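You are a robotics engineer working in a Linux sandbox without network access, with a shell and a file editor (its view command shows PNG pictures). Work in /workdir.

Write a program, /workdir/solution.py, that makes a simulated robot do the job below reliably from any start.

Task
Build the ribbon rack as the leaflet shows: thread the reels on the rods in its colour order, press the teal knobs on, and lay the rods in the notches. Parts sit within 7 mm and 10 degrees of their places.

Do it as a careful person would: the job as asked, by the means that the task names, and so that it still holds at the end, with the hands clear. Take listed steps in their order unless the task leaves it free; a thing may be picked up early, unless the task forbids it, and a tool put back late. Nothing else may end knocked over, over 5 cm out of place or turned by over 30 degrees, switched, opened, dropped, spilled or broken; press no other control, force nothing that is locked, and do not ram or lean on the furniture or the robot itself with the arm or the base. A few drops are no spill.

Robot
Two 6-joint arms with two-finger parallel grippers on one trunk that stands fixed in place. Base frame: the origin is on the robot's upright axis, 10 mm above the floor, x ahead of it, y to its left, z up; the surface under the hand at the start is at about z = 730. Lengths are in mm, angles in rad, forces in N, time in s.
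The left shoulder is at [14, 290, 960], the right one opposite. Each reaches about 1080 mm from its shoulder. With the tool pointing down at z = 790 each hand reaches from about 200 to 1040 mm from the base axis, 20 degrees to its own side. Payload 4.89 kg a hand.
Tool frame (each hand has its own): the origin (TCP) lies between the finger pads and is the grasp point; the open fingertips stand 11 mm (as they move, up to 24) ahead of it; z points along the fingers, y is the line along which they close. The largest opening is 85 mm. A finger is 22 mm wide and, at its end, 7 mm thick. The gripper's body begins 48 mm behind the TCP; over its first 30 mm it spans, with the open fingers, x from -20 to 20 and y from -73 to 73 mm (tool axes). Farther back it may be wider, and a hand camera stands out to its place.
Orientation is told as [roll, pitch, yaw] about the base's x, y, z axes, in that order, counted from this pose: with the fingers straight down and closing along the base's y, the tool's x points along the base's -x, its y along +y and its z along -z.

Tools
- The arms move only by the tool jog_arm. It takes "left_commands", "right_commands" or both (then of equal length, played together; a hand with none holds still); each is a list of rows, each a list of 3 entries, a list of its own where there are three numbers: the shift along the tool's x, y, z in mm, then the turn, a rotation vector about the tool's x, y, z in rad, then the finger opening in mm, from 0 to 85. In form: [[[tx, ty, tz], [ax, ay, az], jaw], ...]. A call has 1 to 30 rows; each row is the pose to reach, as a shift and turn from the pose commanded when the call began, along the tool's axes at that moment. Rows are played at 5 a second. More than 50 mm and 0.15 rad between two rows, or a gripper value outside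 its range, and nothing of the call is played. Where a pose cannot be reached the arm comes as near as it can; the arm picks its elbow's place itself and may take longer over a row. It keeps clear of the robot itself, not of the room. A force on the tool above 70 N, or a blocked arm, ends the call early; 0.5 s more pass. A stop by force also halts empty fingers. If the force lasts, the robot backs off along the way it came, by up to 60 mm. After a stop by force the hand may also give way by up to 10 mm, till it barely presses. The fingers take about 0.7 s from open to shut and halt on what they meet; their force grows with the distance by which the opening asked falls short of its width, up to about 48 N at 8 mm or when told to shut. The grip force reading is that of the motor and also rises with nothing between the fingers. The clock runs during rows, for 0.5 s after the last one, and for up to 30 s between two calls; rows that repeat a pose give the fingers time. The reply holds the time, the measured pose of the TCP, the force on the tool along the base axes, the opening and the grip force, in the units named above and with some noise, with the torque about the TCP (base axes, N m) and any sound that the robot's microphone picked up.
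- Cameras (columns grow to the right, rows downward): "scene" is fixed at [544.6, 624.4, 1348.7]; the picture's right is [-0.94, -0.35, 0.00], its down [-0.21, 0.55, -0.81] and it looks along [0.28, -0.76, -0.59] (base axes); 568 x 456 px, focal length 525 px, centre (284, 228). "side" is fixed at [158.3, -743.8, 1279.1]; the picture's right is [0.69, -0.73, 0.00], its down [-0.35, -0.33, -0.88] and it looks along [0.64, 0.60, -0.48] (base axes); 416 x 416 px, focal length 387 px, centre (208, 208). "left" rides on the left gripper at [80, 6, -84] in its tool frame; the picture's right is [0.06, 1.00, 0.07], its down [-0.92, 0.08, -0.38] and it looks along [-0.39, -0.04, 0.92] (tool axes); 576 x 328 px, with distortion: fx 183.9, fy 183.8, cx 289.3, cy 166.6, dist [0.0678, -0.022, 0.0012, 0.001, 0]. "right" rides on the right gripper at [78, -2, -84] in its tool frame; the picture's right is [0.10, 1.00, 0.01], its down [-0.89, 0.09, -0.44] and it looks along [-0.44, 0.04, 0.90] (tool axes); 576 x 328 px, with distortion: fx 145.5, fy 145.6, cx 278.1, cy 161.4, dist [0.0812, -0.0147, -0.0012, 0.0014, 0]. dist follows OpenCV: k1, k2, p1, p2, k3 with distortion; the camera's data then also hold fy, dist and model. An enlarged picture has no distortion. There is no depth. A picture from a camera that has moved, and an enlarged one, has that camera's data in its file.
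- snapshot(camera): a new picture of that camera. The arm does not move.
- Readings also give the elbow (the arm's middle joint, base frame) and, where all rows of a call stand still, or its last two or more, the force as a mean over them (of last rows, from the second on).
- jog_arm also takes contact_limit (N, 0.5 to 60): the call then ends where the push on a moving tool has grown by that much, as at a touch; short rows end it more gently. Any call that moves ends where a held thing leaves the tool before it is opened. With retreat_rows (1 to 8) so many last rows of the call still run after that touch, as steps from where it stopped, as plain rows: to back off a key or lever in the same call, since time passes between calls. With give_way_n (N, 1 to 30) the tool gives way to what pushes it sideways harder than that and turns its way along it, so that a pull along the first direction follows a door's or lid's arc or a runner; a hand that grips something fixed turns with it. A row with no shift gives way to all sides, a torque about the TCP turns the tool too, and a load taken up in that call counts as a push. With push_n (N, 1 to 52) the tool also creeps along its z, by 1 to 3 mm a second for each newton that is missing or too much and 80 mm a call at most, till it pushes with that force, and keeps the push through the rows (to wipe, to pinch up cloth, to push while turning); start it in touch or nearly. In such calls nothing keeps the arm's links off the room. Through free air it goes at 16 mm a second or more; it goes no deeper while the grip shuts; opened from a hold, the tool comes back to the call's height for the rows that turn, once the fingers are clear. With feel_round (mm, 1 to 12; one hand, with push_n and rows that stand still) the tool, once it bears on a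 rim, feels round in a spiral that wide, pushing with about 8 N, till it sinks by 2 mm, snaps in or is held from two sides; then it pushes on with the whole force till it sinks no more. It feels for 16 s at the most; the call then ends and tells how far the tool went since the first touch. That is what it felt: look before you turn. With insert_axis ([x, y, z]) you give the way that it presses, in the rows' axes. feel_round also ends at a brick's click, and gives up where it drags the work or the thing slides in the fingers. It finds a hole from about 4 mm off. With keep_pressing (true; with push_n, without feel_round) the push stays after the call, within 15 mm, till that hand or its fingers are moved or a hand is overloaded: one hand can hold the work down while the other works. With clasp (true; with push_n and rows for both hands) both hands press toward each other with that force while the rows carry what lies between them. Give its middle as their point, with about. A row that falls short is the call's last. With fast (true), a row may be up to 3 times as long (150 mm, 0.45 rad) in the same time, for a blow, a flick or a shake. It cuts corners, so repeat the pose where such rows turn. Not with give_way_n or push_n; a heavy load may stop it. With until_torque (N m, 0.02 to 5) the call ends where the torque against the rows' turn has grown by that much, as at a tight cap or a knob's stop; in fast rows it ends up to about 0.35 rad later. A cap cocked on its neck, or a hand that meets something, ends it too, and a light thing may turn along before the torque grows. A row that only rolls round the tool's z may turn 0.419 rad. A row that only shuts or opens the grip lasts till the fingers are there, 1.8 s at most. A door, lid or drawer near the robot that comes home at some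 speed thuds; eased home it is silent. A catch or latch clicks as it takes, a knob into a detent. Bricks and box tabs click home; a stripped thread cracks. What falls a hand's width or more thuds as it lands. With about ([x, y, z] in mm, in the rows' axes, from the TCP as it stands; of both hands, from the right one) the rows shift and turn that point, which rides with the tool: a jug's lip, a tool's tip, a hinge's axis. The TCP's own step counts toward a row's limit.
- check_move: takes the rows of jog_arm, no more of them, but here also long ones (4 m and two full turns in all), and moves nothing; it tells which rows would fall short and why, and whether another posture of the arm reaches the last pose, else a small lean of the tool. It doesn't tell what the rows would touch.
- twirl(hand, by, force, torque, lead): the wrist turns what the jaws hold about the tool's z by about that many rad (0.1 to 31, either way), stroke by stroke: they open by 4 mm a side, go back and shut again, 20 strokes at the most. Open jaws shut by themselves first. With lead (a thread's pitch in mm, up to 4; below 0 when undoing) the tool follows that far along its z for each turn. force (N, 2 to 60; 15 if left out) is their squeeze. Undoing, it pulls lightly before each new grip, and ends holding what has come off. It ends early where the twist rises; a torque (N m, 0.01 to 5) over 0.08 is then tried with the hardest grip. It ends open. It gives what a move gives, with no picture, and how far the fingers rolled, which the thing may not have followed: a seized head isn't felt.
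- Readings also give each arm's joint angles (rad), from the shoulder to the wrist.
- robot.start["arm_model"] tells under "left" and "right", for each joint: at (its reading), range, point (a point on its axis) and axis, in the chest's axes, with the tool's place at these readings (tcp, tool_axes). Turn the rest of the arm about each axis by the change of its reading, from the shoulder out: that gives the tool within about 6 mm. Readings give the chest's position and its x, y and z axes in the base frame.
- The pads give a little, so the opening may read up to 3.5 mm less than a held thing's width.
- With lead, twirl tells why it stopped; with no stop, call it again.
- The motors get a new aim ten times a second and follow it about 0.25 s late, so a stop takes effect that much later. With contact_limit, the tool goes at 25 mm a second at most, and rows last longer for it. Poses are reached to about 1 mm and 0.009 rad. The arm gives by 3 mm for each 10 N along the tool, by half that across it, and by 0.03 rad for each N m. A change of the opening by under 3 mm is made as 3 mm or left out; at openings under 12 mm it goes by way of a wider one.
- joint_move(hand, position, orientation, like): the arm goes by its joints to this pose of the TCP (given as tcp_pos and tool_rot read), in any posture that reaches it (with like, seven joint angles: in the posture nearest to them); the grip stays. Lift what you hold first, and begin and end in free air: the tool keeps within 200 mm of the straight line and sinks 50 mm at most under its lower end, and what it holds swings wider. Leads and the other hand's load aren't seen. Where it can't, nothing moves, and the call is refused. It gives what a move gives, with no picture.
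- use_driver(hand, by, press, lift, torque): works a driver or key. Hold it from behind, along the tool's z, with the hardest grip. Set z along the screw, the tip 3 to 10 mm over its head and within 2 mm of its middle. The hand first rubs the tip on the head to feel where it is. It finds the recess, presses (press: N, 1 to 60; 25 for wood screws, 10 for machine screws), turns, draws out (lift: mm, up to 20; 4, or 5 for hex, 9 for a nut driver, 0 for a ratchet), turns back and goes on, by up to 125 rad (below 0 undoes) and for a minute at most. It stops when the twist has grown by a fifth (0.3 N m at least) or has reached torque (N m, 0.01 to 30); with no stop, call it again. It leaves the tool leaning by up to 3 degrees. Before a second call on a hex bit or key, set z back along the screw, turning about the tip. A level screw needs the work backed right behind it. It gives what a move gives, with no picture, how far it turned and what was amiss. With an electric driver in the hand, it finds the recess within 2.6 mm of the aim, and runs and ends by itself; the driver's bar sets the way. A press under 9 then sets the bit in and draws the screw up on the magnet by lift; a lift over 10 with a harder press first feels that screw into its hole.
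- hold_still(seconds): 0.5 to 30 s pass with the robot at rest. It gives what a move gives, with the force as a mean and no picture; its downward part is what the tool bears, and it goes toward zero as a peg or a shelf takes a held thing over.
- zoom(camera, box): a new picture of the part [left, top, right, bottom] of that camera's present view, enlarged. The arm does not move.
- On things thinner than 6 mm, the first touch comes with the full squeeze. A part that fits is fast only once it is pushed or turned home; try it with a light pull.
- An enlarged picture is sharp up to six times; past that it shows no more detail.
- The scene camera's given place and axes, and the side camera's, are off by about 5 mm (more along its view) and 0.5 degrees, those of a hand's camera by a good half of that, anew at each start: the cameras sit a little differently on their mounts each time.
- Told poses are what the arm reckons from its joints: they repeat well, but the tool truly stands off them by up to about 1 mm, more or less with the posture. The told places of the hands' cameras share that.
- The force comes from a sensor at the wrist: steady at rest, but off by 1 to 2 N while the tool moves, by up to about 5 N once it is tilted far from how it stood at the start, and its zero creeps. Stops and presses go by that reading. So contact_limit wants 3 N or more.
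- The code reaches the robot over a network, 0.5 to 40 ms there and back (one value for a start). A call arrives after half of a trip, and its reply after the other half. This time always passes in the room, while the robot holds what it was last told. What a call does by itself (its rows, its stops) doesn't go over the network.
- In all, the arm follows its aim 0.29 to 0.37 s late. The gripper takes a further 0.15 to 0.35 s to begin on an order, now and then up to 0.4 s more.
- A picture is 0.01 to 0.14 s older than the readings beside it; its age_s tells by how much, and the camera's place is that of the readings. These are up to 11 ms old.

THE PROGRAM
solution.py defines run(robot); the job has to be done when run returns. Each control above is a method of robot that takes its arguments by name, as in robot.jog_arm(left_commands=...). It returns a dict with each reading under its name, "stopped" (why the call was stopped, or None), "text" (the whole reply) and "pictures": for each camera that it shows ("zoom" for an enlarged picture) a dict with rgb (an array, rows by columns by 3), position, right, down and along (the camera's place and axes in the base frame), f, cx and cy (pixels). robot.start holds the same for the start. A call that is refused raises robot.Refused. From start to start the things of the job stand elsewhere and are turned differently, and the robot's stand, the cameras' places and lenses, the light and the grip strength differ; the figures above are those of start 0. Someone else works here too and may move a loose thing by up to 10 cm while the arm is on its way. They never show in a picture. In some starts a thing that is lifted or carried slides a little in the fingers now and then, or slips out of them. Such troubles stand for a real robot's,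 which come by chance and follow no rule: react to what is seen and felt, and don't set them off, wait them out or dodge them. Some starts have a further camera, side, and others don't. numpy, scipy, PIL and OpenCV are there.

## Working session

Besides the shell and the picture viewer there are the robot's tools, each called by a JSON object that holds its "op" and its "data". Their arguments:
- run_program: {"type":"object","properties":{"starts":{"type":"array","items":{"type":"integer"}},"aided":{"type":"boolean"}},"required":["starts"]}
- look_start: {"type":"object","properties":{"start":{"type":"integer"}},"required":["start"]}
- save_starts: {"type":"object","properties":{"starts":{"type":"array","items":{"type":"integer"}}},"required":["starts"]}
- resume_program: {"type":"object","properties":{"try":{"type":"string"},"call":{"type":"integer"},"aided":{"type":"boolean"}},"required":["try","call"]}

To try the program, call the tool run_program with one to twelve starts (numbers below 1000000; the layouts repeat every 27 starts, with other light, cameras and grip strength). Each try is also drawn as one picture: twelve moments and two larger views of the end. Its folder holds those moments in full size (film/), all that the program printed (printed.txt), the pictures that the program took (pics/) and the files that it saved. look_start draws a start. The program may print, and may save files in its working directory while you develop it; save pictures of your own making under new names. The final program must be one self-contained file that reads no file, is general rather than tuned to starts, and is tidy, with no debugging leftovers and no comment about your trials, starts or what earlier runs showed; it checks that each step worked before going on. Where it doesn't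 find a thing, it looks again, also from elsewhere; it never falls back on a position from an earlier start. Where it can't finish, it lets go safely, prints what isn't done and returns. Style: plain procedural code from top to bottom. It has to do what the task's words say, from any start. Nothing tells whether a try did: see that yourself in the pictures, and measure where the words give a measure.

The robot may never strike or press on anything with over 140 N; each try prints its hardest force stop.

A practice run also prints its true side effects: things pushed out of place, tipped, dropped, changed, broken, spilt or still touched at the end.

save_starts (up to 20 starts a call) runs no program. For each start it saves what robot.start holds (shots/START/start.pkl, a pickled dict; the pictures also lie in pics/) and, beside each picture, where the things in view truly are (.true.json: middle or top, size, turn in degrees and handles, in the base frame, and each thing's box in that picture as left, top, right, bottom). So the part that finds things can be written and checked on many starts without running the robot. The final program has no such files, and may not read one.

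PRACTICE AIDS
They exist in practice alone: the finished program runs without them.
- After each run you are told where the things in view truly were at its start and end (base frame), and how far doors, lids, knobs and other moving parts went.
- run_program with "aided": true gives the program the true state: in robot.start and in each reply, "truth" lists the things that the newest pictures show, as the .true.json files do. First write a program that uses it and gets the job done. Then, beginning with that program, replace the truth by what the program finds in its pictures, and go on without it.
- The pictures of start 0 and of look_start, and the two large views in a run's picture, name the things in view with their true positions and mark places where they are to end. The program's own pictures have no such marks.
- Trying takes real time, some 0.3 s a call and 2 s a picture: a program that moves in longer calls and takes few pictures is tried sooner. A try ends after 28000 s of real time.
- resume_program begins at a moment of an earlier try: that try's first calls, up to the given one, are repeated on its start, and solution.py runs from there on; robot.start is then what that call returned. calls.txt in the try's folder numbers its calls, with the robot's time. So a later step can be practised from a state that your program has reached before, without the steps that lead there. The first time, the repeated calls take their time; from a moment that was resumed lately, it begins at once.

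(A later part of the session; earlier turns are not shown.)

```bash
cd /workdir && wc -l src/*.py && cat build.sh
```

```text
   69 src/a_head.py
  109 src/b_geom.py
  251 src/c_see.py
  180 src/d_find.py
  101 src/e_arm.py
   80 src/f_move.py
  193 src/g_survey.py
  221 src/h_plan.py
  291 src/i_hand.py
  168 src/j_steps.py
   51 src/z_main.py
 1714 total
#!/bin/bash
# usage: build.sh [main file] ; FINAL=1 strips debug lines
cd /workdir
main=${1:-src/z_main.py}
if [ -n "$FINAL" ]; then cat src/[a-y]_*.py $main | grep -v '# dbg' > solution.py
else cat src/[a-y]_*.py dbg.py $main > solution.py; fi
python -m py_compile solution.py && wc -l solution.py
```

```bash
cd /workdir && cat src/a_head.py src/b_geom.py src/c_see.py
```

```text
"""Build the ribbon rack: sides into the base, reels onto the rods, knobs on, rods into the notches."""
import itertools

import cv2
import numpy as np
from scipy import ndimage
from scipy.optimize import least_squares, linear_sum_assignment
from scipy.spatial import cKDTree
from scipy.spatial.transform import Rotation

HANDS = ("left", "right")
OTHER = {"left": "right", "right": "left"}
OUTWARD = {"left": 1, "right": -1}
X, Y, Z = np.eye(3)
FINGERS_DOWN = np.diag([-1.0, 1.0, -1.0])


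def rectangle(x0, x1, y0, y1, z):
    return [(x0, y0, z), (x1, y0, z), (x1, y1, z), (x0, y1, z)]


def reel_shape(radius):
    return {"drums": [(radius, -8.8, 8.8)], "pitch": 3, "finish": "any",
            "circles": [(r, z) for r in (5.9, 9.45, radius - 3.05, radius) for z in (-8.8, 8.8)],
            "spots": [((radius / 2 + 3.2) * np.cos(k), (radius / 2 + 3.2) * np.sin(k), 8.8) for k in range(25)]}


# The kit's proportions in mm. Its actual size is measured as one factor, job["scale"].
SIDE_OUTLINE = [(-70, 0), (-70, 50.3), (-64, 56.3), (-47, 56.3), (-44, 53.3), (-44, 32.8), (-28, 32.8), (-28, 53.3),
                (-25, 56.3), (-8, 56.3), (13, 91.3), (25, 91.3), (28, 88.3), (28, 67.8), (44, 67.8), (44, 88.3),
                (47, 91.3), (64, 91.3), (70, 85.3), (70, 0), (40, 0), (40, -14), (-40, -14), (-40, 0)]
SHAPES = {
    "ribbon": reel_shape(25),
    "twine": reel_shape(20),
    "rod": {"drums": [(16, 0, 12), (7.1, 12, 25.3), (12, 25.3, 28.3), (4.9, 28.3, 147.5)], "pitch": 2.5,
            "circles": [(15.7, 0.5), (15.7, 12), (12, 25.3), (12, 28.3), (3.2, 150)],
            "finish": "wood", "spots": [(0, 0, z) for z in range(5, 145, 10)]},
    "knob": {"drums": [(12, 0, 3), (7.5, 3, 16), (16, 16.3, 27.7)], "pitch": 2,
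             "circles": [(5.2, 0), (12, 0), (12, 3), (15.7, 16.3), (15.7, 27.7)],
             "finish": "teal", "spots": rectangle(-7, 7, -7, 7, 22)},
    "side": {"plates": [(SIDE_OUTLINE, 4)], "pitch": 4,
             "loops": [[(x, y, z) for y, z in SIDE_OUTLINE] for x in (-4, 4)] + [[(-4, y, z), (4, y, z)] for y, z in SIDE_OUTLINE],
             "body": "wood", "finish": "any", "spots": [(0, 0, 45)]},
    "base": {"blocks": [((-85, -75, -18), (85, 75, 0))], "pitch": 4,
             "loops": [rectangle(-85, 85, -75, 75, 0), rectangle(-40, 40, -75, -57.6, 0),
                       rectangle(60.6, 69.4, -40.5, 40.5, 0), rectangle(-69.4, -60.6, -40.5, 40.5, 0)],
             "body": "wood", "finish": "pink", "spots": [(x, y, 0) for x in range(-35, 36, 10) for y in (-71, -61)]},
    "board": {"blocks": [((-121, -204, -8), (121, 123, 0)), ((-40, 66, 0), (40, 94, 10.5))], "drums": [(23, 0, 7.5)],
              "circles": [(17.5, 7.5), (23, 7.5)], "loops": [rectangle(-121, 121, -204, 123, 0)], "pitch": 5,
              "finish": "wood", "spots": rectangle(-100, 100, -180, 100, 0) + rectangle(-50, 50, -100, 30, 0)},
    "leaflet": {"blocks": [((-200, -10, -150), (200, 292, 0))], "pitch": 4,
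                "loops": [rectangle(-200, 200, 0, 289, 0), rectangle(71.3, 183, 10.8, 108.8, 0),
                          rectangle(90.5, 163.7, 67.6, 99, 0), rectangle(90.5, 163.7, 23.5, 49, 0)],
                "finish": "print", "spots": rectangle(80, 175, 55, 62, 0)},
}
COLLAR, REEL, KNOB_SEAT, ROD_TIP = 28.2, 18.0, 138.5, 150.0
# Where a side can be taken by its edges: y, z, width, the heading of the fingers and their leans in degrees.
SIDE_EDGE_GRIPS = [(-22, 21.15, 70.3, 90, (0, 20, -20)), (-56, 28.15, 56.3, 90, (0, 20, -20)),
                   (-57, 47, 26, 0, (45, -45, 33, -33, 15, -15, 0)), (57, 82, 26, 0, (45, -45, 33, -33, 15, -15, 0))]
SLOTS = [(-65, 0, 0), (65, 0, 0)]
NOTCHES = {"ribbon": (-83.3, 36, 75.1), "twine": (-83.3, -36, 40.1)}
LEAFLET_ROWS = {"ribbon": (71.6, 95), "twine": (27.5, 45)}
WALL_DISTANCE, ROBOT_HALF_WIDTH = 680, 560
WHOLE_TABLE = np.array([(370, 1150), (-680, 680)])
CARD = {"ribbon": (225, 225, 220), "twine": (215, 179, 134)}
COLOURS = {"red": (224, 81, 92), "pink": (230, 163, 187), "yellow": (230, 207, 84),
           "green": (127, 200, 162), "blue": (114, 167, 216), "purple": (170, 139, 210)}
Trouble = RuntimeError
job = {}


# ---------------------------------------------------------------- frames and shapes

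def unit(v):
    return v / np.maximum(np.linalg.norm(v, axis=-1, keepdims=True), 1e-9)


def length(v):
    return np.linalg.norm(v, axis=-1)


def turn(vector):
    return cv2.Rodrigues(np.asarray(vector, float))[0]


def turn_vector(axes):
    return Rotation.from_matrix(axes).as_rotvec()


def frame(place=(0, 0, 0), axes=np.eye(3)):
    pose = np.eye(4)
    pose[:3, :3], pose[:3, 3] = axes, place
    return pose


def inverse(pose):
    return frame(-pose[:3, :3].T @ pose[:3, 3], pose[:3, :3].T)


def carry(pose, points):
    return np.asarray(points, float) @ pose[:3, :3].T + pose[:3, 3]


def shifted(pose, by):
    return frame(pose[:3, 3] + by, pose[:3, :3])


def swing(start, end):
    """The smallest rotation that takes one direction to another."""
    axis = np.cross(start, end)
    if length(axis) < 1e-6:
        return np.eye(3) if start @ end > 0 else turn(np.pi * unit(np.cross(start, [0.6, 0.8, 0.1])))
    return turn(unit(axis) * np.arctan2(length(axis), start @ end))


def heading(angle):
    return np.stack([np.cos(angle), np.sin(angle), np.zeros_like(angle)], axis=-1)


def corner_distance(*overs):
    """Signed distance to a solid, from the overshoots along its independent directions."""
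    overs = np.stack(overs, axis=-1)
    return length(np.maximum(overs, 0)) + np.minimum(overs.max(-1), 0)


def outline_distance(outline, points):
    start = np.asarray(outline, float)
    run = np.roll(start, -1, axis=0) - start
    u, v = points[..., :1] - start[:, 0], points[..., 1:] - start[:, 1]
    along = np.clip((u * run[:, 0] + v * run[:, 1]) / (run ** 2).sum(1), 0, 1)
    near = np.sqrt(((u - along * run[:, 0]) ** 2 + (v - along * run[:, 1]) ** 2).min(-1))
    crossed = ((v < 0) != (v < run[:, 1])) & ((u * run[:, 1] < v * run[:, 0]) == (run[:, 1] > 0))
    return np.where(crossed.sum(-1) % 2, -near, near)


def solid_distance(shape, points):
    """Signed distance of points, given in the shape's own frame, from its surface."""
    x, y, z = np.moveaxis(points, -1, 0)
    gaps = [np.full(x.shape, np.inf)]
    for radius, low, high in shape.get("drums", []) + shape.get("bulk", []):
        gaps.append(corner_distance(np.hypot(x, y) - radius, np.maximum(low - z, z - high)))
    for low, high in shape.get("blocks", ()):
        gaps.append(corner_distance(*np.moveaxis(np.maximum(low - points, points - high), -1, 0)))
    for outline, half in shape.get("plates", ()):
        gaps.append(corner_distance(outline_distance(outline, points[..., 1:]), np.abs(x) - half))
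    if "balls" in shape:
        gaps.append((length(points[..., None, :] - shape["balls"][:, :3]) - shape["balls"][:, 3]).min(-1))
    return np.min(gaps, axis=0)


def shape_edges(shape, pitch, eye=Z):
    """Points along a shape's edges and along its round flanks as the eye sees them, and their directions."""
    points, ways, lines = [np.empty((0, 3))], [np.empty((0, 3))], []
    for radius, z in shape.get("circles", ()):
        angles = np.linspace(0, 2 * np.pi, max(16, int(6.3 * radius / pitch)), endpoint=False)
        points.append(radius * heading(angles) + z * Z)
        ways.append(heading(angles + np.pi / 2))
    for loop in shape.get("loops", ()):
        lines += zip(np.array(loop, float), np.roll(loop, -1, axis=0))
    for radius, low, high in shape.get("drums", ()):
        angles = np.arange(4) * np.pi / 2
        if length(eye[:2]) > radius:
            angles = np.arctan2(eye[1], eye[0]) + np.arccos(radius / length(eye[:2])) * np.array([-1, 1])
        lines += [(radius * heading(a) + low * Z, radius * heading(a) + high * Z) for a in angles]
    for start, end in lines:
        count = int(length(end - start) / pitch)
        points.append(start + np.outer((np.arange(count) + 0.5) / max(count, 1), end - start))
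        ways.append(np.tile(unit(end - start), (count, 1)))
    return np.vstack(points), np.vstack(ways)


def hidden_by(shape, points, eye):
    """Which points the shape hides from the eye, all in the shape's frame. A plate's face isn't seen at a glancing angle."""
    if "plates" in shape and abs(eye[0]) < 0.15 * length(eye):
        eye = eye * [0, 1, 1]
    steps = np.array([0.7, 1.5, 2.5, 4, 6, 8, 10, 12, 14, 17, 20, 24, 28, 33, 39, 46, 54, 63, 74, 90])
    sight = points[:, None] + unit(eye - points)[:, None] * steps[:, None]
    return (solid_distance(shape, sight) < -0.1).any(1)


# ---------------------------------------------------------------- pictures

def told_camera(picture):
    axes = np.column_stack([picture["right"], picture["down"], picture["along"]])
    return frame(picture["position"], Rotation.from_matrix(axes).as_matrix())


def camera_of(view):
    return view["told"] @ job["camera_fix"][view["hand"]]


def project(view, points):
    local = carry(inverse(camera_of(view)), points)
    return local[..., :2] / np.maximum(local[..., 2:], 1e-3) * view["f"] + view["centre"]


def rays(view, pixels):
    local = np.concatenate([(pixels - view["centre"]) / view["f"], np.ones_like(pixels[..., :1])], axis=-1)
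    return local @ camera_of(view)[:3, :3].T


def in_view(view, pixels):
    rows, columns = view["valid"].shape
    u, v = np.clip(pixels[..., 0], 0, columns - 1), np.clip(pixels[..., 1], 0, rows - 1)
    return view["valid"][v.astype(int), u.astype(int)]


def colours_at(view, points):
    pixels = project(view, points)
    pixels = np.round(pixels[in_view(view, pixels) & ~behind_others(view, points)]).astype(int)
    return view["rgb"][pixels[:, 1], pixels[:, 0]].astype(float)


def has_finish(colours, finish):
    r, g, b = np.moveaxis(np.asarray(colours, float), -1, 0)
    return {"wood": (b < 0.88 * r) & (b < g) & (g < 1.03 * r), "pink": (r > 0.95 * g) & (b > 0.83 * g),
            "teal": (g > 1.2 * r) & (b > 0.8 * g) & (b < 1.25 * g), "print": r > 0.9 * g, "any": r >= 0}[finish]


def edge_key(pixels, angles):
    """Place and direction of an edge as one point, so that near means alike in both."""
    return np.column_stack([pixels, 4 * np.cos(2 * angles), 4 * np.sin(2 * angles)])


def make_view(hand, picture, valid=None):
    """A picture together with its colour edges, located to a fraction of a pixel."""
    rgb = picture["rgb"]
    valid = np.ones(rgb.shape[:2], bool) if valid is None else valid
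    valid = ndimage.binary_erosion(valid, iterations=3)
    soft = np.log(cv2.GaussianBlur(rgb.astype(np.float32), (0, 0), 0.9) + 50)
    du, dv = (cv2.Scharr(soft, cv2.CV_32F, *order) / 32 for order in ((1, 0), (0, 1)))
    uu, uv, vv = (du * du).sum(2), (du * dv).sum(2), (dv * dv).sum(2)
    strength = np.sqrt((uu + vv + np.hypot(uu - vv, 2 * uv)) / 2)
    grain = max(0.012, 3.0 * np.percentile(strength[valid], 30))
    v, u = np.nonzero(valid & (strength > np.maximum(grain, 0.2 * cv2.dilate(strength, np.ones((7, 7))))))
    across = np.arctan2(2 * uv[v, u], (uu - vv)[v, u]) / 2
    step = heading(across)[:, :2]
    pixels = np.column_stack([u, v]).astype(float)
    before, after = (ndimage.map_coordinates(strength, (pixels + k * step).T[::-1], order=1) for k in (-1, 1))
    peak = strength[v, u]
    crest = (peak > before) & (peak >= after) & (2 * peak - before - after > 0.12 * peak)
    pixels += step * ((after - before) / np.maximum(2 * (2 * peak - before - after), 1e-9))[:, None]
    pixels, angles = pixels[crest], across[crest] + np.pi / 2
    return {"hand": hand, "told": told_camera(picture), "f": picture["f"], "rgb": rgb, "valid": valid,
            "centre": np.array([picture["cx"], picture["cy"]]) - 0.5, "pixels": pixels, "angles": angles,
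            "tree": cKDTree(edge_key(pixels, angles))}


def stitch(hand, tiles):
    """One wide view from enlarged pictures that were taken from the same place."""
    f = min(tile["f"] for tile in tiles)
    spans = np.array([[(np.array(corner) - [t["cx"], t["cy"]]) / t["f"] for corner in ((0, 0), t["rgb"].shape[1::-1])]
                      for t in tiles])
    centre = -spans.min((0, 1)) * f
    size = tuple((spans.max((0, 1)) * f + centre).astype(int))
    total, weight = np.zeros(size[::-1] + (3,), np.float32), np.zeros(size[::-1], np.float32)
    for tile in tiles:
        k = f / tile["f"]
        warp = np.array([[k, 0, centre[0] - 0.5 - k * (tile["cx"] - 0.5)], [0, k, centre[1] - 0.5 - k * (tile["cy"] - 0.5)]])
        inner = np.pad(np.ones(np.array(tile["rgb"].shape[:2]) - 4, np.uint8), 2)
        share = cv2.warpAffine(cv2.distanceTransform(inner, cv2.DIST_L1, 3), warp, size)
        image = cv2.warpAffine(tile["rgb"].astype(np.float32), warp, size, flags=cv2.INTER_CUBIC)
        both = (share > 0.5) & (weight > 0.5)
        if both.any():
            image *= np.median((total[both].sum(1) / weight[both] + 1) / (image[both].sum(1) + 1))
        total += image * share[..., None]
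        weight += share
    rgb = np.clip(total / np.maximum(weight, 1e-3)[..., None], 0, None).astype(np.uint16)
    return make_view(hand, dict(tiles[0], rgb=rgb, f=f, cx=centre[0], cy=centre[1]), weight > 0.5)


# ---------------------------------------------------------------- fitting shapes to edges

def new_thing(kind):
    size = np.full(3, 1.0 if kind == "leaflet" else job["scale"])
    return {"kind": kind, "name": kind, "shape": SHAPES[kind], "pose": None, "size": size, "match": 0.0}


def points_of(thing, points):
    return carry(thing["pose"], np.asarray(points) * thing["size"])


def own_points(thing, points):
    return carry(inverse(thing["pose"]), points) / thing["size"]


def outline_of(thing):
    if "outline" not in thing["shape"]:
        thing["shape"]["outline"] = shape_edges(thing["shape"], 6)[0]
    return points_of(thing, thing["shape"]["outline"])


def middle_of(thing):
    points = own_points(thing, outline_of(thing))
    return points_of(thing, (points.min(0) + points.max(0)) / 2)


def rod_shape(reels, knob):
    """The shape of a rod with reels, which have some play, and perhaps the knob on it. Its core is what has none."""
    radius, top = reels[0]["shape"]["drums"][0][0], COLLAR + REEL * len(reels)
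    stack, rims = [(radius, COLLAR, top)], [(radius, COLLAR), (radius, top), (radius - 3.05, top), (9.45, top)]
    drums, circles = SHAPES["rod"]["drums"], SHAPES["rod"]["circles"]
    core = {"drums": [(4.9, top, 147.5)], "circles": circles[-1:], "pitch": 1}
    if knob:
        drums = drums[:-1] + [(radius, low + KNOB_SEAT, high + KNOB_SEAT) for radius, low, high in SHAPES["knob"]["drums"]]
        circles = circles[:-1] + [(radius, z + KNOB_SEAT) for radius, z in SHAPES["knob"]["circles"]]
        core = {"drums": drums, "bulk": stack, "circles": circles, "pitch": 2}
    return {"drums": drums + stack, "circles": circles + rims, "pitch": 2.5, "play": 0.4, "core": core,
            "body": "any", "finish": "teal" if knob else "any", "spots": rectangle(-5, 5, -5, 5, KNOB_SEAT + 25)}


def distance_to(thing, points):
    return solid_distance(thing["shape"], own_points(thing, points)) * thing["size"][0]


def without(view, things):
    """The view less the parts that these things cover."""
    valid = view["valid"].astype(np.uint8)
    for thing in things:
        if thing["pose"] is not None:
            points = outline_of(thing)
            points = points[carry(inverse(camera_of(view)), points)[:, 2] > 20]
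            if len(points):
                cv2.fillConvexPoly(valid, cv2.convexHull(project(view, points).astype(np.int32)), 0)
    return dict(view, valid=valid > 0)


def among_others(view, thing, extra=()):
    """The view, knowing of the other things that may hide parts of this one."""
    eye, middle = camera_of(view)[:3, 3], middle_of(thing)
    shares = np.linspace(0, 1, 20)
    sight, girth = eye + np.outer(shares, middle - eye), shares * length(outline_of(thing) - middle).max() + 20
    others = [other for other in placed_things([thing["name"]]) + list(extra) if other["kind"] != "board"]
    return dict(view, others=[other for other in others if (distance_to(other, sight) < girth).any()])


def behind_others(view, points):
    eye = camera_of(view)[:3, 3]
    hidden, ranges = np.zeros(len(points), bool), length(eye - points)
    for other in view.get("others", ()):
        open_rays, along = np.nonzero(~hidden)[0], np.full(len(points), 3.0)
        for _ in range(16):
            if len(open_rays):
                gaps = distance_to(other, (points + (eye - points) * (along / ranges)[:, None])[open_rays])
                hidden[open_rays] = gaps < 0.2
                along[open_rays] += np.maximum(gaps, 2)
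                open_rays = np.nonzero(~hidden & (along < ranges))[0]
    return hidden


def colour_of(thing, views, spots):
    colours = np.vstack([colours_at(view, points_of(thing, spots)) for view in views])
    return np.median(colours, axis=0) if len(colours) else np.zeros(3)


def tint(colour):
    """A colour without its brightness."""
    logs = np.log(np.asarray(colour, float) + 10)
    return logs - logs.mean(-1, keepdims=True)


def reel_tint(reel, views):
    """The tint of a reel's label as it would be in white light, judged against the bare card round its hole."""
    hub = 7.7 * heading(np.arange(25.0)) + 8.8 * Z
    tints = [tint(colour_of(reel, [view], reel["shape"]["spots"])) - tint(colour_of(reel, [view], hub))
             for view in views if own_points(reel, camera_of(view)[:3, 3])[2] > 30]
    return np.median(tints or [np.zeros(3)], axis=0) + tint(CARD[reel["kind"]])


def visible_edges(thing, view):
    """The edge points of a thing that a view should show, in the frame of its shape."""
    eye = own_points(thing, camera_of(view)[:3, 3])
    points, ways = shape_edges(thing["shape"], thing["shape"]["pitch"], eye)
    keep = in_view(view, project(view, points_of(thing, points))) & (length(np.cross(ways, unit(eye - points))) > 0.15)
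    keep[keep] = ~hidden_by(thing["shape"], points[keep], eye)
    keep[keep] = ~behind_others(view, points_of(thing, points[keep]))
    return points[keep], ways[keep]


def match_edges(view, points, ways):
    """For each edge point: the normal of the sight plane through the nearest like edge, and its distance off it."""
    pixels = project(view, points)
    run = project(view, points + 0.1 * ways) - pixels
    angles = np.arctan2(run[:, 1], run[:, 0])
    eye = camera_of(view)[:3, 3]
    if not len(view["pixels"]):
        return np.zeros_like(points), np.zeros(len(points)), np.full(len(points), 1e3), np.ones(len(points))
    _, nearest = view["tree"].query(edge_key(pixels, angles))
    normals = unit(np.cross(rays(view, view["pixels"][nearest]), ways))
    off = ((points - eye) * normals).sum(1)
    pixel = (points - eye) @ camera_of(view)[:3, 2] / view["f"]
    apart = np.maximum(np.abs(off), (length(view["pixels"][nearest] - pixels) - 1) * pixel)
    apart[np.abs(np.sin(view["angles"][nearest] - angles)) > 0.4] = 1e3
    return normals, off, apart, pixel


def fit(thing, views, shift=5.0, rise=5.0, tilt=0.0, spin=0.1, grow=0.0, reach=3.0):
    """A copy of the thing, moved within the given freedoms until its edges lie on those in the views.

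    Its "match" is the share of its edges that were found.
    """
    thing = dict(thing, match=0.0)
    stiffness = np.diag(1 / np.maximum([shift, shift, rise, tilt, tilt, spin, grow], 1e-5) ** 2)
    moved, rounds = np.zeros(7), int(5 + 3 * np.log(reach))
    fewest = 0.3 * len(shape_edges(thing["shape"], thing["shape"]["pitch"])[0])
    for count in range(rounds):
        if count in (0, rounds - 4):
            edges = [(view, *visible_edges(thing, view)) for view in views]
            edges = [entry for entry in edges if len(entry[1]) >= 20]
            views = [entry[0] for entry in edges]
            if not edges:
                return dict(thing, match=0.0)
        place, axes = thing["pose"][:3, 3], thing["pose"][:3, :3]
        normal, pull, hits = stiffness.copy(), -stiffness @ moved, []
        for view, points, ways in edges:
            arms = points_of(thing, points) - place
            normals, off, apart, pixel = match_edges(view, place + arms, ways @ axes.T)
            fine = 0.5 * pixel + (0.15 if len(views) == 1 else 0.35) + thing["shape"].get("play", 0)
            weight = 0.2 / fine ** 2 / (1 + (apart / np.maximum(reach * 0.65 ** count, fine)) ** 2) ** 2
            rows = np.column_stack([normals, np.cross(arms, normals), (arms * normals).sum(1)])
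            normal += rows.T @ (rows * weight[:, None])
            pull -= rows.T @ (weight * off)
            hits.append(apart < 1.3 * fine)
        step = np.linalg.solve(normal, pull)
        moved += step
        hits = np.concatenate(hits)
        thing.update(pose=frame(place + step[:3], turn(step[3:6]) @ axes),
                     size=thing["size"] * (1 + step[6]), match=hits.sum() / max(len(hits) + 8, fewest))
    return thing
```

```bash
cd /workdir && cat src/d_find.py src/e_arm.py src/f_move.py
```

```text
# ---------------------------------------------------------------- searching the table

def edge_slopes(view, finish):
    """For each edge beside such a finish: where its ray runs per mm of fall, and its class (12 headings, or upright)."""
    beside = view["pixels"] + np.multiply.outer([-2, 2], heading(view["angles"] + np.pi / 2)[:, :2])
    u, v = np.moveaxis(beside.round().astype(int), -1, 0)
    sight = rays(view, view["pixels"])
    ahead = rays(view, view["pixels"] + heading(view["angles"])[:, :2])
    falls = (sight[:, 2] < -0.2) & in_view(view, view["pixels"]) & has_finish(view["rgb"][v, u], finish).any(0)
    slopes = sight[falls, :2] / -sight[falls, 2:]
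    run = ahead[falls, :2] / -ahead[falls, 2:] - slopes
    angles = np.arctan2(run[:, 1], run[:, 0])
    upright = np.abs(np.sin(angles - np.arctan2(slopes[:, 1], slopes[:, 0]))) < 0.2
    classes = np.floor(angles * 12 / np.pi).astype(int)
    return (np.vstack([slopes, slopes, slopes[upright]]).astype(np.float32),
            np.concatenate([classes % 12, (classes + 1) % 12, np.full(upright.sum(), 12)]))


def edge_maps(views, slopes, grid, z):
    """How well the views agree that an edge of each class passes over each cell of the grid at this height."""
    rows, columns = grid.shape[:2]
    cell = grid[1, 0, 0] - grid[0, 0, 0]
    total, cover = np.zeros((13, rows, columns), np.uint8), 2.0
    for view, (slope, classes) in zip(views, slopes):
        eye = camera_of(view)[:3, 3]
        i, j = (slope * np.float32((eye[2] - z) / cell) + np.float32((eye - grid[0, 0])[:2] / cell + 0.5)).astype(int).T
        inside = (i > 0) & (i < rows) & (j > 0) & (j < columns)
        total[classes[inside], i[inside], j[inside]] += 1
        cover = cover + in_view(view, project(view, grid[::4, ::4] + z * Z)).astype(np.float32)
    maps = total / cv2.resize(cover, (columns, rows))
    textures = [cv2.dilate(cv2.blur(layer, (11, 11)), np.ones((9, 9))) for layer in maps]
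    return [np.maximum(cv2.GaussianBlur(layer, (0, 0), 0.8) - texture, -0.02) for layer, texture in zip(maps, textures)]


def likely_poses(thing, views, slopes, area, turns, count):
    """Votes and poses of the best places for a thing that keeps its height and lean, with its best turn at each."""
    cell = 2.0 if len(turns) == 1 else 3.0
    grid = np.stack(np.meshgrid(np.arange(*area[0], cell), np.arange(*area[1], cell), 0.0, indexing="ij"), -1)[:, :, 0]
    eye = own_points(thing, thing["pose"][:3, 3] + 1e4 * Z)
    points, ways = shape_edges(thing["shape"], 2 * thing["shape"]["pitch"], eye)
    keep = ~hidden_by(thing["shape"], points, eye)
    points, ways = points_of(thing, points[keep]), ways[keep] @ thing["pose"][:3, :3].T
    upright, level = np.abs(ways[:, 2]) > 0.8, np.abs(ways[:, 2]) < 0.3
    top = points[:, 2].max()
    storeys = np.where(upright, 15 * np.ceil((top - points[:, 2]) / 15), 3 * np.round((top - points[:, 2]) / 3))
    rows, columns = grid.shape[:2]
    rim = int(length(points[:, :2]).max() / cell) + 2
    votes = np.zeros((len(turns), rows, columns), np.float32)
    for storey in np.unique(storeys[upright | level]):
        maps = [np.pad(layer, rim) for layer in edge_maps(views, slopes, grid, top - storey)]
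        here = (upright | level) & (storeys == storey)
        for vote, angle in zip(votes, turns):
            offsets = np.round(points[here] @ turn(angle * Z).T / cell).astype(int) + rim
            classes = np.round((np.arctan2(ways[here, 1], ways[here, 0]) + angle) * 12 / np.pi).astype(int) % 12
            for (i, j, _), layer in zip(offsets, np.where(upright[here], 12, classes)):
                vote += maps[layer][i:i + rows, j:j + columns]
    best = votes.max(0)
    peaks = np.argwhere(best == ndimage.maximum_filter(best, min(rim, 25)))
    peaks = peaks[np.argsort(-best[tuple(peaks.T)])[:count]]
    return [(best[i, j] / len(points), frame(grid[i, j], turn(turns[votes[:, i, j].argmax()] * Z)) @ thing["pose"])
            for i, j in peaks]


def resting_poses(thing, fallen):
    """The ways a thing lies on a surface at the origin: as it is laid out, or after falling over."""
    s, kind = thing["size"][0], thing["kind"]
    if kind in CARD:
        ways = [(thing["shape"]["drums"][0][0], 90)] if fallen else [(8.8, 0)]
    elif thing.get("reels"):
        radius = thing["reels"][0]["shape"]["drums"][0][0]
        ways = [(radius - 1, 90), (radius - 8, 80), (radius + 20, 100)] if fallen else [(0, 0)]
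    elif fallen:
        ways = {"knob": [(16, 90), (28, 180), (12, 76)], "rod": [(17, 94), (16, 85)], "side": [(4, 90), (4, -90)]}.get(kind, [])
    elif kind == "leaflet":
        return [frame(8 * Z, turn(-np.pi / 2 * Z) @ turn(np.pi / 3 * X))]
    else:
        ways = [({"knob": 0, "rod": 0, "side": 14, "base": 18, "board": 8}[kind], 0)]
    return [frame(height * s * Z, turn(np.radians(lean) * Y)) for height, lean in ways]


def overlaps(thing, other):
    if "board" in (thing["kind"], other["kind"]):
        return thing["kind"] == other["kind"] and length(middle_of(thing) - middle_of(other)) < 200
    return distance_to(other, middle_of(thing)) < -1 or length(middle_of(thing) - middle_of(other)) < 18


def best_fit(guesses, views, **freedoms):
    return max((fit(guess, views, **freedoms) for guess in guesses), key=lambda thing: thing["match"])


def fit_core(thing, view, slides, **freedoms):
    """A loaded rod, set right by the wood and the knob alone, which may have slid so far within the reels."""
    if "core" not in thing["shape"]:
        return thing
    guesses = [dict(thing, shape=thing["shape"]["core"], pose=thing["pose"] @ frame(slide * Z)) for slide in slides]
    core = best_fit(guesses, [view], reach=1.5, **freedoms)
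    note("  core", core["match"], (core["pose"] - thing["pose"])[:3, 3])  # dbg
    return dict(thing, pose=core["pose"]) if core["match"] > 0.35 else thing


def nearest_views(thing, views, share=0.5, count=6):
    """The nearest views that take in such a share of the thing, not mostly hidden, and of a reel one of its faces."""
    outline, middle = outline_of(thing), middle_of(thing)
    if thing["kind"] in CARD:
        views = [view for view in views if abs(unit(camera_of(view)[:3, 3] - middle) @ thing["pose"][:3, 2]) > 0.25]
    showing = (among_others(view, thing) for view in sorted(views, key=lambda view: length(camera_of(view)[:3, 3] - middle))
               if in_view(view, project(view, outline)).mean() > share)
    return list(itertools.islice((view for view in showing if behind_others(view, outline).mean() < 1.15 - share), count))


def order_shown(rod, view):
    """How well the colours along a loaded rod's flank agree with those of its reels, from -1 to 1."""
    eye, radius = own_points(rod, camera_of(view)[:3, 3]), rod["reels"][0]["shape"]["drums"][0][0]
    flank = radius * heading(np.arctan2(eye[1], eye[0]) + np.linspace(-0.6, 0.6, 25)) + np.outer(np.linspace(2, 16, 25), Z)
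    seen = [colours_at(view, points_of(rod, flank + (COLLAR + k * REEL) * Z)).sum(0) / 25 for k in range(len(rod["reels"]))]
    return (contrasts(seen) * contrasts([COLOURS[reel["colour"]] for reel in rod["reels"]])).sum()


def looks_right(thing, views):
    if views and thing.get("knob") and thing["pose"][2, 2] < 0.9:
        return np.median([order_shown(thing, view) for view in views]) > 0.7
    return bool(views) and has_finish(colour_of(thing, views, thing["shape"]["spots"]), thing["shape"]["finish"])


def settle_guess(guess, views):
    """Fit a rough guess. One that matches half is tried again from a little aside, or leaning."""
    kind, views = guess["kind"], nearest_views(guess, views)
    may_lean = len(views) > 1 and kind not in ("base", "board", "leaflet")
    freedoms = dict(shift=15, rise=15, tilt=0.2 * may_lean, grow=0.03 * (kind == "leaflet"))
    thing = fit(guess, views, reach=4, **freedoms)
    if kind == "base" and not looks_right(thing, views):
        thing = fit(dict(thing, pose=thing["pose"] @ frame(axes=turn(np.pi * Z))), views, **freedoms)
    if thing.get("knob"):
        ends = [np.eye(4), frame((KNOB_SEAT + 28) * Z, turn(np.pi * X))]
        guesses = [dict(thing, pose=thing["pose"] @ end @ frame(slide * Z)) for end in ends for slide in range(-18, 19, 6)]
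        thing = max((rough_fit(guess, views) for guess in guesses), key=lambda other: other["match"])
    elif 0.3 < thing["match"] < 0.75 and len(views) > 1:
        nudges = [frame(5 * way) for way in (X, -X, Y, -Y)]
        if kind in CARD:
            nudges = [frame(8 * Z, turn(0.25 * way)) @ frame(-8 * Z) for way in (X, -X, Y, -Y)]
        thing = best_fit([thing] + [dict(thing, pose=thing["pose"] @ nudge) for nudge in nudges], views, **freedoms)
    if thing["match"] > 0.45 and may_lean:
        thing = fit(thing, views, reach=2, **freedoms)
    if not looks_right(thing, views):
        thing["match"] *= 0.5
    elif kind in CARD:
        if own_points(thing, camera_of(views[0])[:3, 3])[2] < 0:
            thing["pose"] = thing["pose"] @ frame(axes=turn(np.pi * X))
        thing["tint"] = reel_tint(thing, views)
    return thing


def rough_fit(guess, views):
    views = nearest_views(guess, views, count=3)
    thing = fit(guess, views, reach=5, shift=15, rise=15, tilt=0.2)
    return dict(thing, match=thing["match"] * (1 if looks_right(thing, views) else 0.5))


def search(thing, views, floors, count, fallen=False, area=WHOLE_TABLE):
    """Copies of the thing fitted wherever the views may show it on one of the floors, the best first."""
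    voters = [without(view, [other for other in placed_things() if other["kind"] in ("side", "rod") and not fallen]) for view in views]
    slopes = [edge_slopes(view, thing["shape"].get("body", thing["shape"]["finish"])) for view in voters]
    votes, found = [], []
    for rest, floor in itertools.product(resting_poses(thing, fallen), floors):
        turns = {"board": np.arange(0, 360, 2), "leaflet": np.arange(-40, 40, 1.5)}.get(thing["kind"], np.arange(0, 360, 4))
        if "loops" not in thing["shape"] and abs(rest[2, 2]) > 0.99:
            turns = [0.0]
        votes += likely_poses(dict(thing, pose=shifted(rest, floor * Z)), voters, slopes, area, np.radians(turns), count + 30)
    guesses = (dict(thing, pose=pose) for _, pose in sorted(votes, key=lambda vote: -vote[0])[:250])
    guesses = (guess for guess in guesses if not any(overlaps(guess, other) for other in placed_things([thing["name"]])))
    if fallen:
        guesses = sorted((rough_fit(guess, views) for guess in guesses), key=lambda guess: -guess["match"])
    for guess in guesses:
        if not any(overlaps(guess, other) for other in found if other["match"] > 0.75):
            found.append(settle_guess(guess, views))
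        if len(found) == count:
            break
    return sorted(found, key=lambda other: -other["match"])


# ---------------------------------------------------------------- the arms and the room they need

def tool(hand):
    reading = job["reading"]
    return frame(reading[hand + "_tcp_pos"], tool_axes(*reading[hand + "_tool_rot"]))


def tool_axes(roll, pitch, yaw):
    return Rotation.from_euler("xyz", [roll, pitch, yaw]).as_matrix() @ FINGERS_DOWN


def posture(hand, place, pointing):
    """The arm for tool places and directions: its joints from wrist to elbow, the last axis but one, spare reach."""
    foot = np.array([60.0, 420 * OUTWARD[hand], 960])
    wrist = place - 242 * pointing
    out = (wrist - foot)[..., :2]
    pan = np.arctan2(out[..., 1], out[..., 0]) + OUTWARD[hand] * np.arcsin(np.minimum(134 / length(out), 1))
    across = heading(pan + np.pi / 2)
    bend = np.cross(pointing, across)
    knuckle = wrist - 100 * unit(bend)
    forearm = knuckle + 134 * OUTWARD[hand] * across
    span, along = length(forearm - foot), unit(forearm - foot)
    run = np.clip((span ** 2 + 425 ** 2 - 392 ** 2) / (2 * span), 0, 425)[..., None]
    elbow = foot + run * along + np.sqrt(425 ** 2 - run ** 2) * np.cross(along, across)
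    spare = np.minimum.reduce([815 - span, span - 260, length(out) - 270, np.minimum(wrist, knuckle)[..., 0] - 205,
                               300 * (length(bend) - 0.4), 300 * ((unit(bend) * heading(pan)).sum(-1) + 0.1)])
    return np.stack([wrist, knuckle, forearm, elbow], axis=-2), unit(bend), spare


def roll_of(hand, poses):
    """The angle of the last joint."""
    bend = posture(hand, poses[..., :3, 3], poses[..., :3, 2])[1]
    return np.arctan2((poses[..., :3, 0] * np.cross(poses[..., :3, 2], bend)).sum(-1), -(poses[..., :3, 0] * bend).sum(-1))


def pose_with_roll(hand, place, pointing, roll):
    bend = posture(hand, place, pointing)[1]
    x = np.sin(roll) * np.cross(pointing, bend) - np.cos(roll) * bend
    return frame(place, np.column_stack([x, np.cross(pointing, x), pointing]))


def spare_reach(hand, poses):
    return np.minimum(posture(hand, poses[..., :3, 3], poses[..., :3, 2])[2], 200 * (2.95 - np.abs(roll_of(hand, poses))))


def fingertip(opening):
    """How far the fingertips stand ahead of the TCP."""
    return np.sqrt(57.15 ** 2 - (opening / 2 - 5.4) ** 2) - 32.5


def finger_balls(opening):
    """Balls (x, y, z, radius) that fill the fingers and the palm, in the tool's frame."""
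    y, z = opening / 2, fingertip(opening)
    quarter = [(7.5, y + 3.8, z - 3.8, 4), (2.5, y + 3.8, z - 3.8, 4), (4, y + 7.3, z - 12, 7.7), (4, y + 7.3, z - 23, 7.7),
               (4, y + 7.3, z - 34, 7.7), (6, y + 12, z - 47, 11), (5, y + 22, z - 48, 11),
               (0, y / 2 + 44, z / 2 - 65, 10), (0, 62, -80, 12), (11, y / 2 + 10, z / 2 - 62, 9),
               (0, 45, -84, 12), (0, 24, -85, 20), (9, 14, -59, 12), (9, 0, -59, 12)]
    return np.unique([(i * a, j * b, c, r) for a, b, c, r in quarter for i in (-1, 1) for j in (-1, 1)], axis=0)


def arm_balls(hand, poses, opening):
    """Centres and radii of balls that fill the hand, its camera, the wrist and the forearm."""
    camera = carry(job["mount"][hand], -13 * Z)
    balls = np.vstack([finger_balls(opening), (*camera, 20), (55, 0, -116, 16), (-40, 10, -102, 20), (-40, -10, -102, 20),
                       (0, 0, -120, 41), (0, 0, -155, 43), (0, 0, -195, 46)])
    shares = np.array([(1, 0, 0, 0), (0.5, 0.5, 0, 0), (0, 1, 0, 0), (0, 0.5, 0.5, 0)]
                      + [(0, 0, 1 - share, share) for share in np.linspace(0, 1, 6)])
    joints = shares @ posture(hand, poses[..., :3, 3], poses[..., :3, 2])[0]
    centres = balls[:, :3] @ np.swapaxes(poses[..., :3, :3], -1, -2) + poses[..., None, :3, 3]
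    return np.concatenate([centres, joints], axis=-2), np.concatenate([balls[:, 3], np.full(len(shares), 66)])


def placed_things(skip=()):
    return [thing for thing in job["things"] if thing["pose"] is not None and thing["name"] not in skip]


def free_space(centres, radii, skip=()):
    """The gaps, up to 40 mm, between balls and the wall or what is on the table. A floor needs a much smaller gap."""
    points, radii = centres.reshape(-1, 3), np.broadcast_to(radii, centres.shape[:-1]).ravel()
    to_wall = np.maximum(WALL_DISTANCE + carry(inverse(job["bench"]), points)[:, 1], ROBOT_HALF_WIDTH + points[:, 1])
    gaps = np.minimum(job["clutter"].query(points, distance_upper_bound=106)[0], to_wall) - radii - 6
    gaps = np.minimum(np.minimum(gaps, 40), 8 * (points[:, 2] - job["table"] - radii))
    for thing in placed_things(skip):
        outline = outline_of(thing)
        near = np.maximum(outline.min(0) - 18 * Z - points, points - outline.max(0)).max(1) < gaps + radii
        floor = (thing["kind"] == "board") | ((thing["kind"] == "base") & (points[near, 2] > thing["pose"][2, 3] + radii[near]))
        gaps[near] = np.minimum(gaps[near], (distance_to(thing, points[near]) - radii[near]) * np.where(floor, 8, 1))
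    return gaps.reshape(centres.shape[:-1])


def room_for(hand, poses, opening, skip=()):
    """For each pose, the least gap between the arm and the things round it, the resting other arm among them."""
    centres, radii = arm_balls(hand, poses, opening)
    other = cKDTree(arm_balls(OTHER[hand], rest_pose(OTHER[hand]), 40)[0][-18:])
    return np.minimum(free_space(centres, radii, skip), other.query(centres, distance_upper_bound=190)[0] - 75 - radii).min(-1)


def rest_pose(hand):
    return frame((410, 365 * OUTWARD[hand], 1080), FINGERS_DOWN)


# ---------------------------------------------------------------- moving and looking

def play(paths, **options):
    """Take the hands through lists of poses. Gives the reason if that was cut short."""
    count = max(len(path) for path in paths.values())
    for first in range(0, count, 30):
        rows = {}
        for hand, path in paths.items():
            steps = [inverse(tool(hand)) @ path[min(k, len(path) - 1)] for k in range(first, min(first + 30, count))]
            rows[hand + "_commands"] = [[step[:3, 3].tolist(), turn_vector(step[:3, :3]).tolist(), float(job["opening"][hand])]
                                        for step in steps]
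        job["reading"] = job["robot"].jog_arm(**rows, **options)
        job["snapped"] |= "snap" in job["reading"]["text"]
        heard(job["reading"])  # dbg
        if job["reading"]["stopped"]:
            note("  stop", job["reading"]["stopped"][:90])  # dbg
            return job["reading"]["stopped"]
    return None


def straight(start, end, step=45.0):
    shift, twist = end[:3, 3] - start[:3, 3], turn_vector(end[:3, :3] @ start[:3, :3].T)
    count = int(max(length(shift) / step, length(twist) / 0.14)) + 1
    return [frame(start[:3, 3] + k * shift, turn(k * twist) @ start[:3, :3]) for k in np.arange(1, count + 1) / count]


def sweep(hand, start, end):
    """A straight way on which the wrist stays within its range, passing near upright if the tool's lean changes much."""
    rolls = roll_of(hand, start), roll_of(hand, end)
    count = len(straight(start, end))
    while True:
        path = [pose_with_roll(hand, (1 - k) * start[:3, 3] + k * end[:3, 3], unit((1 - k) * start[:3, 2] + k * end[:3, 2]),
                               (1 - k) * rolls[0] + k * rolls[1]) for k in np.arange(count + 1) / count]
        if count > 120 or all(len(straight(a, b)) == 1 for a, b in zip(path, path[1:])):
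            return [pose for a, b in zip(path, path[1:]) for pose in straight(a, b)]
        count += 2


def set_opening(hand, opening):
    job["opening"][hand] = opening
    play({hand: [tool(hand)]})
    return job["reading"][hand + "_width"]


def enlarge(hand, low, high):
    """An enlarged picture between two directions, given as tangents from the camera's axis."""
    lens = job["lens"][hand]
    size = np.array(lens["rgb"].shape[1::-1])
    corners = np.array([low, high], float)
    spread = np.minimum((corners ** 2).sum(1, keepdims=True), 2.5)
    corners = corners * (1 + lens["dist"][0] * spread + lens["dist"][1] * spread ** 2) * lens["f"] + [lens["cx"], lens["cy"]]
    first = np.clip(corners[0], 0, size - 40)
    box = np.concatenate([first, np.clip(corners[1], first + 40, size)])
    return job["robot"].zoom(camera=hand, box=box.round().astype(int).tolist())["pictures"]["zoom"]


def without_fingers(view):
    camera = inverse(camera_of(view)) @ tool(view["hand"])
    valid = view["valid"].astype(np.uint8)
    for *centre, radius in finger_balls(job["reading"][view["hand"] + "_width"]):
        local = carry(camera, centre)
        if local[2] > 25:
            u, v = local[:2] / local[2] * view["f"] + view["centre"]
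            cv2.circle(valid, (int(u), int(v)), int(1.15 * radius / local[2] * view["f"]), 0, -1)
    return dict(view, valid=valid > 0)


def look(hand, point, radius):
    local = carry(inverse(tool(hand) @ job["mount"][hand]), point)
    depth = max(local[2], 30)
    half = radius / depth * np.sqrt(1 + (local[:2] / depth) ** 2)
    return make_view(hand, enlarge(hand, local[:2] / depth - half, local[:2] / depth + half))


def look_wide(hand):
    return without_fingers(stitch(hand, [enlarge(hand, (left, top), (right, bottom))
                                         for left, right in ((-1.05, 0.02), (-0.02, 1.05))
                                         for top, bottom in ((-0.9, -0.28), (-0.32, 0.3))]))
```

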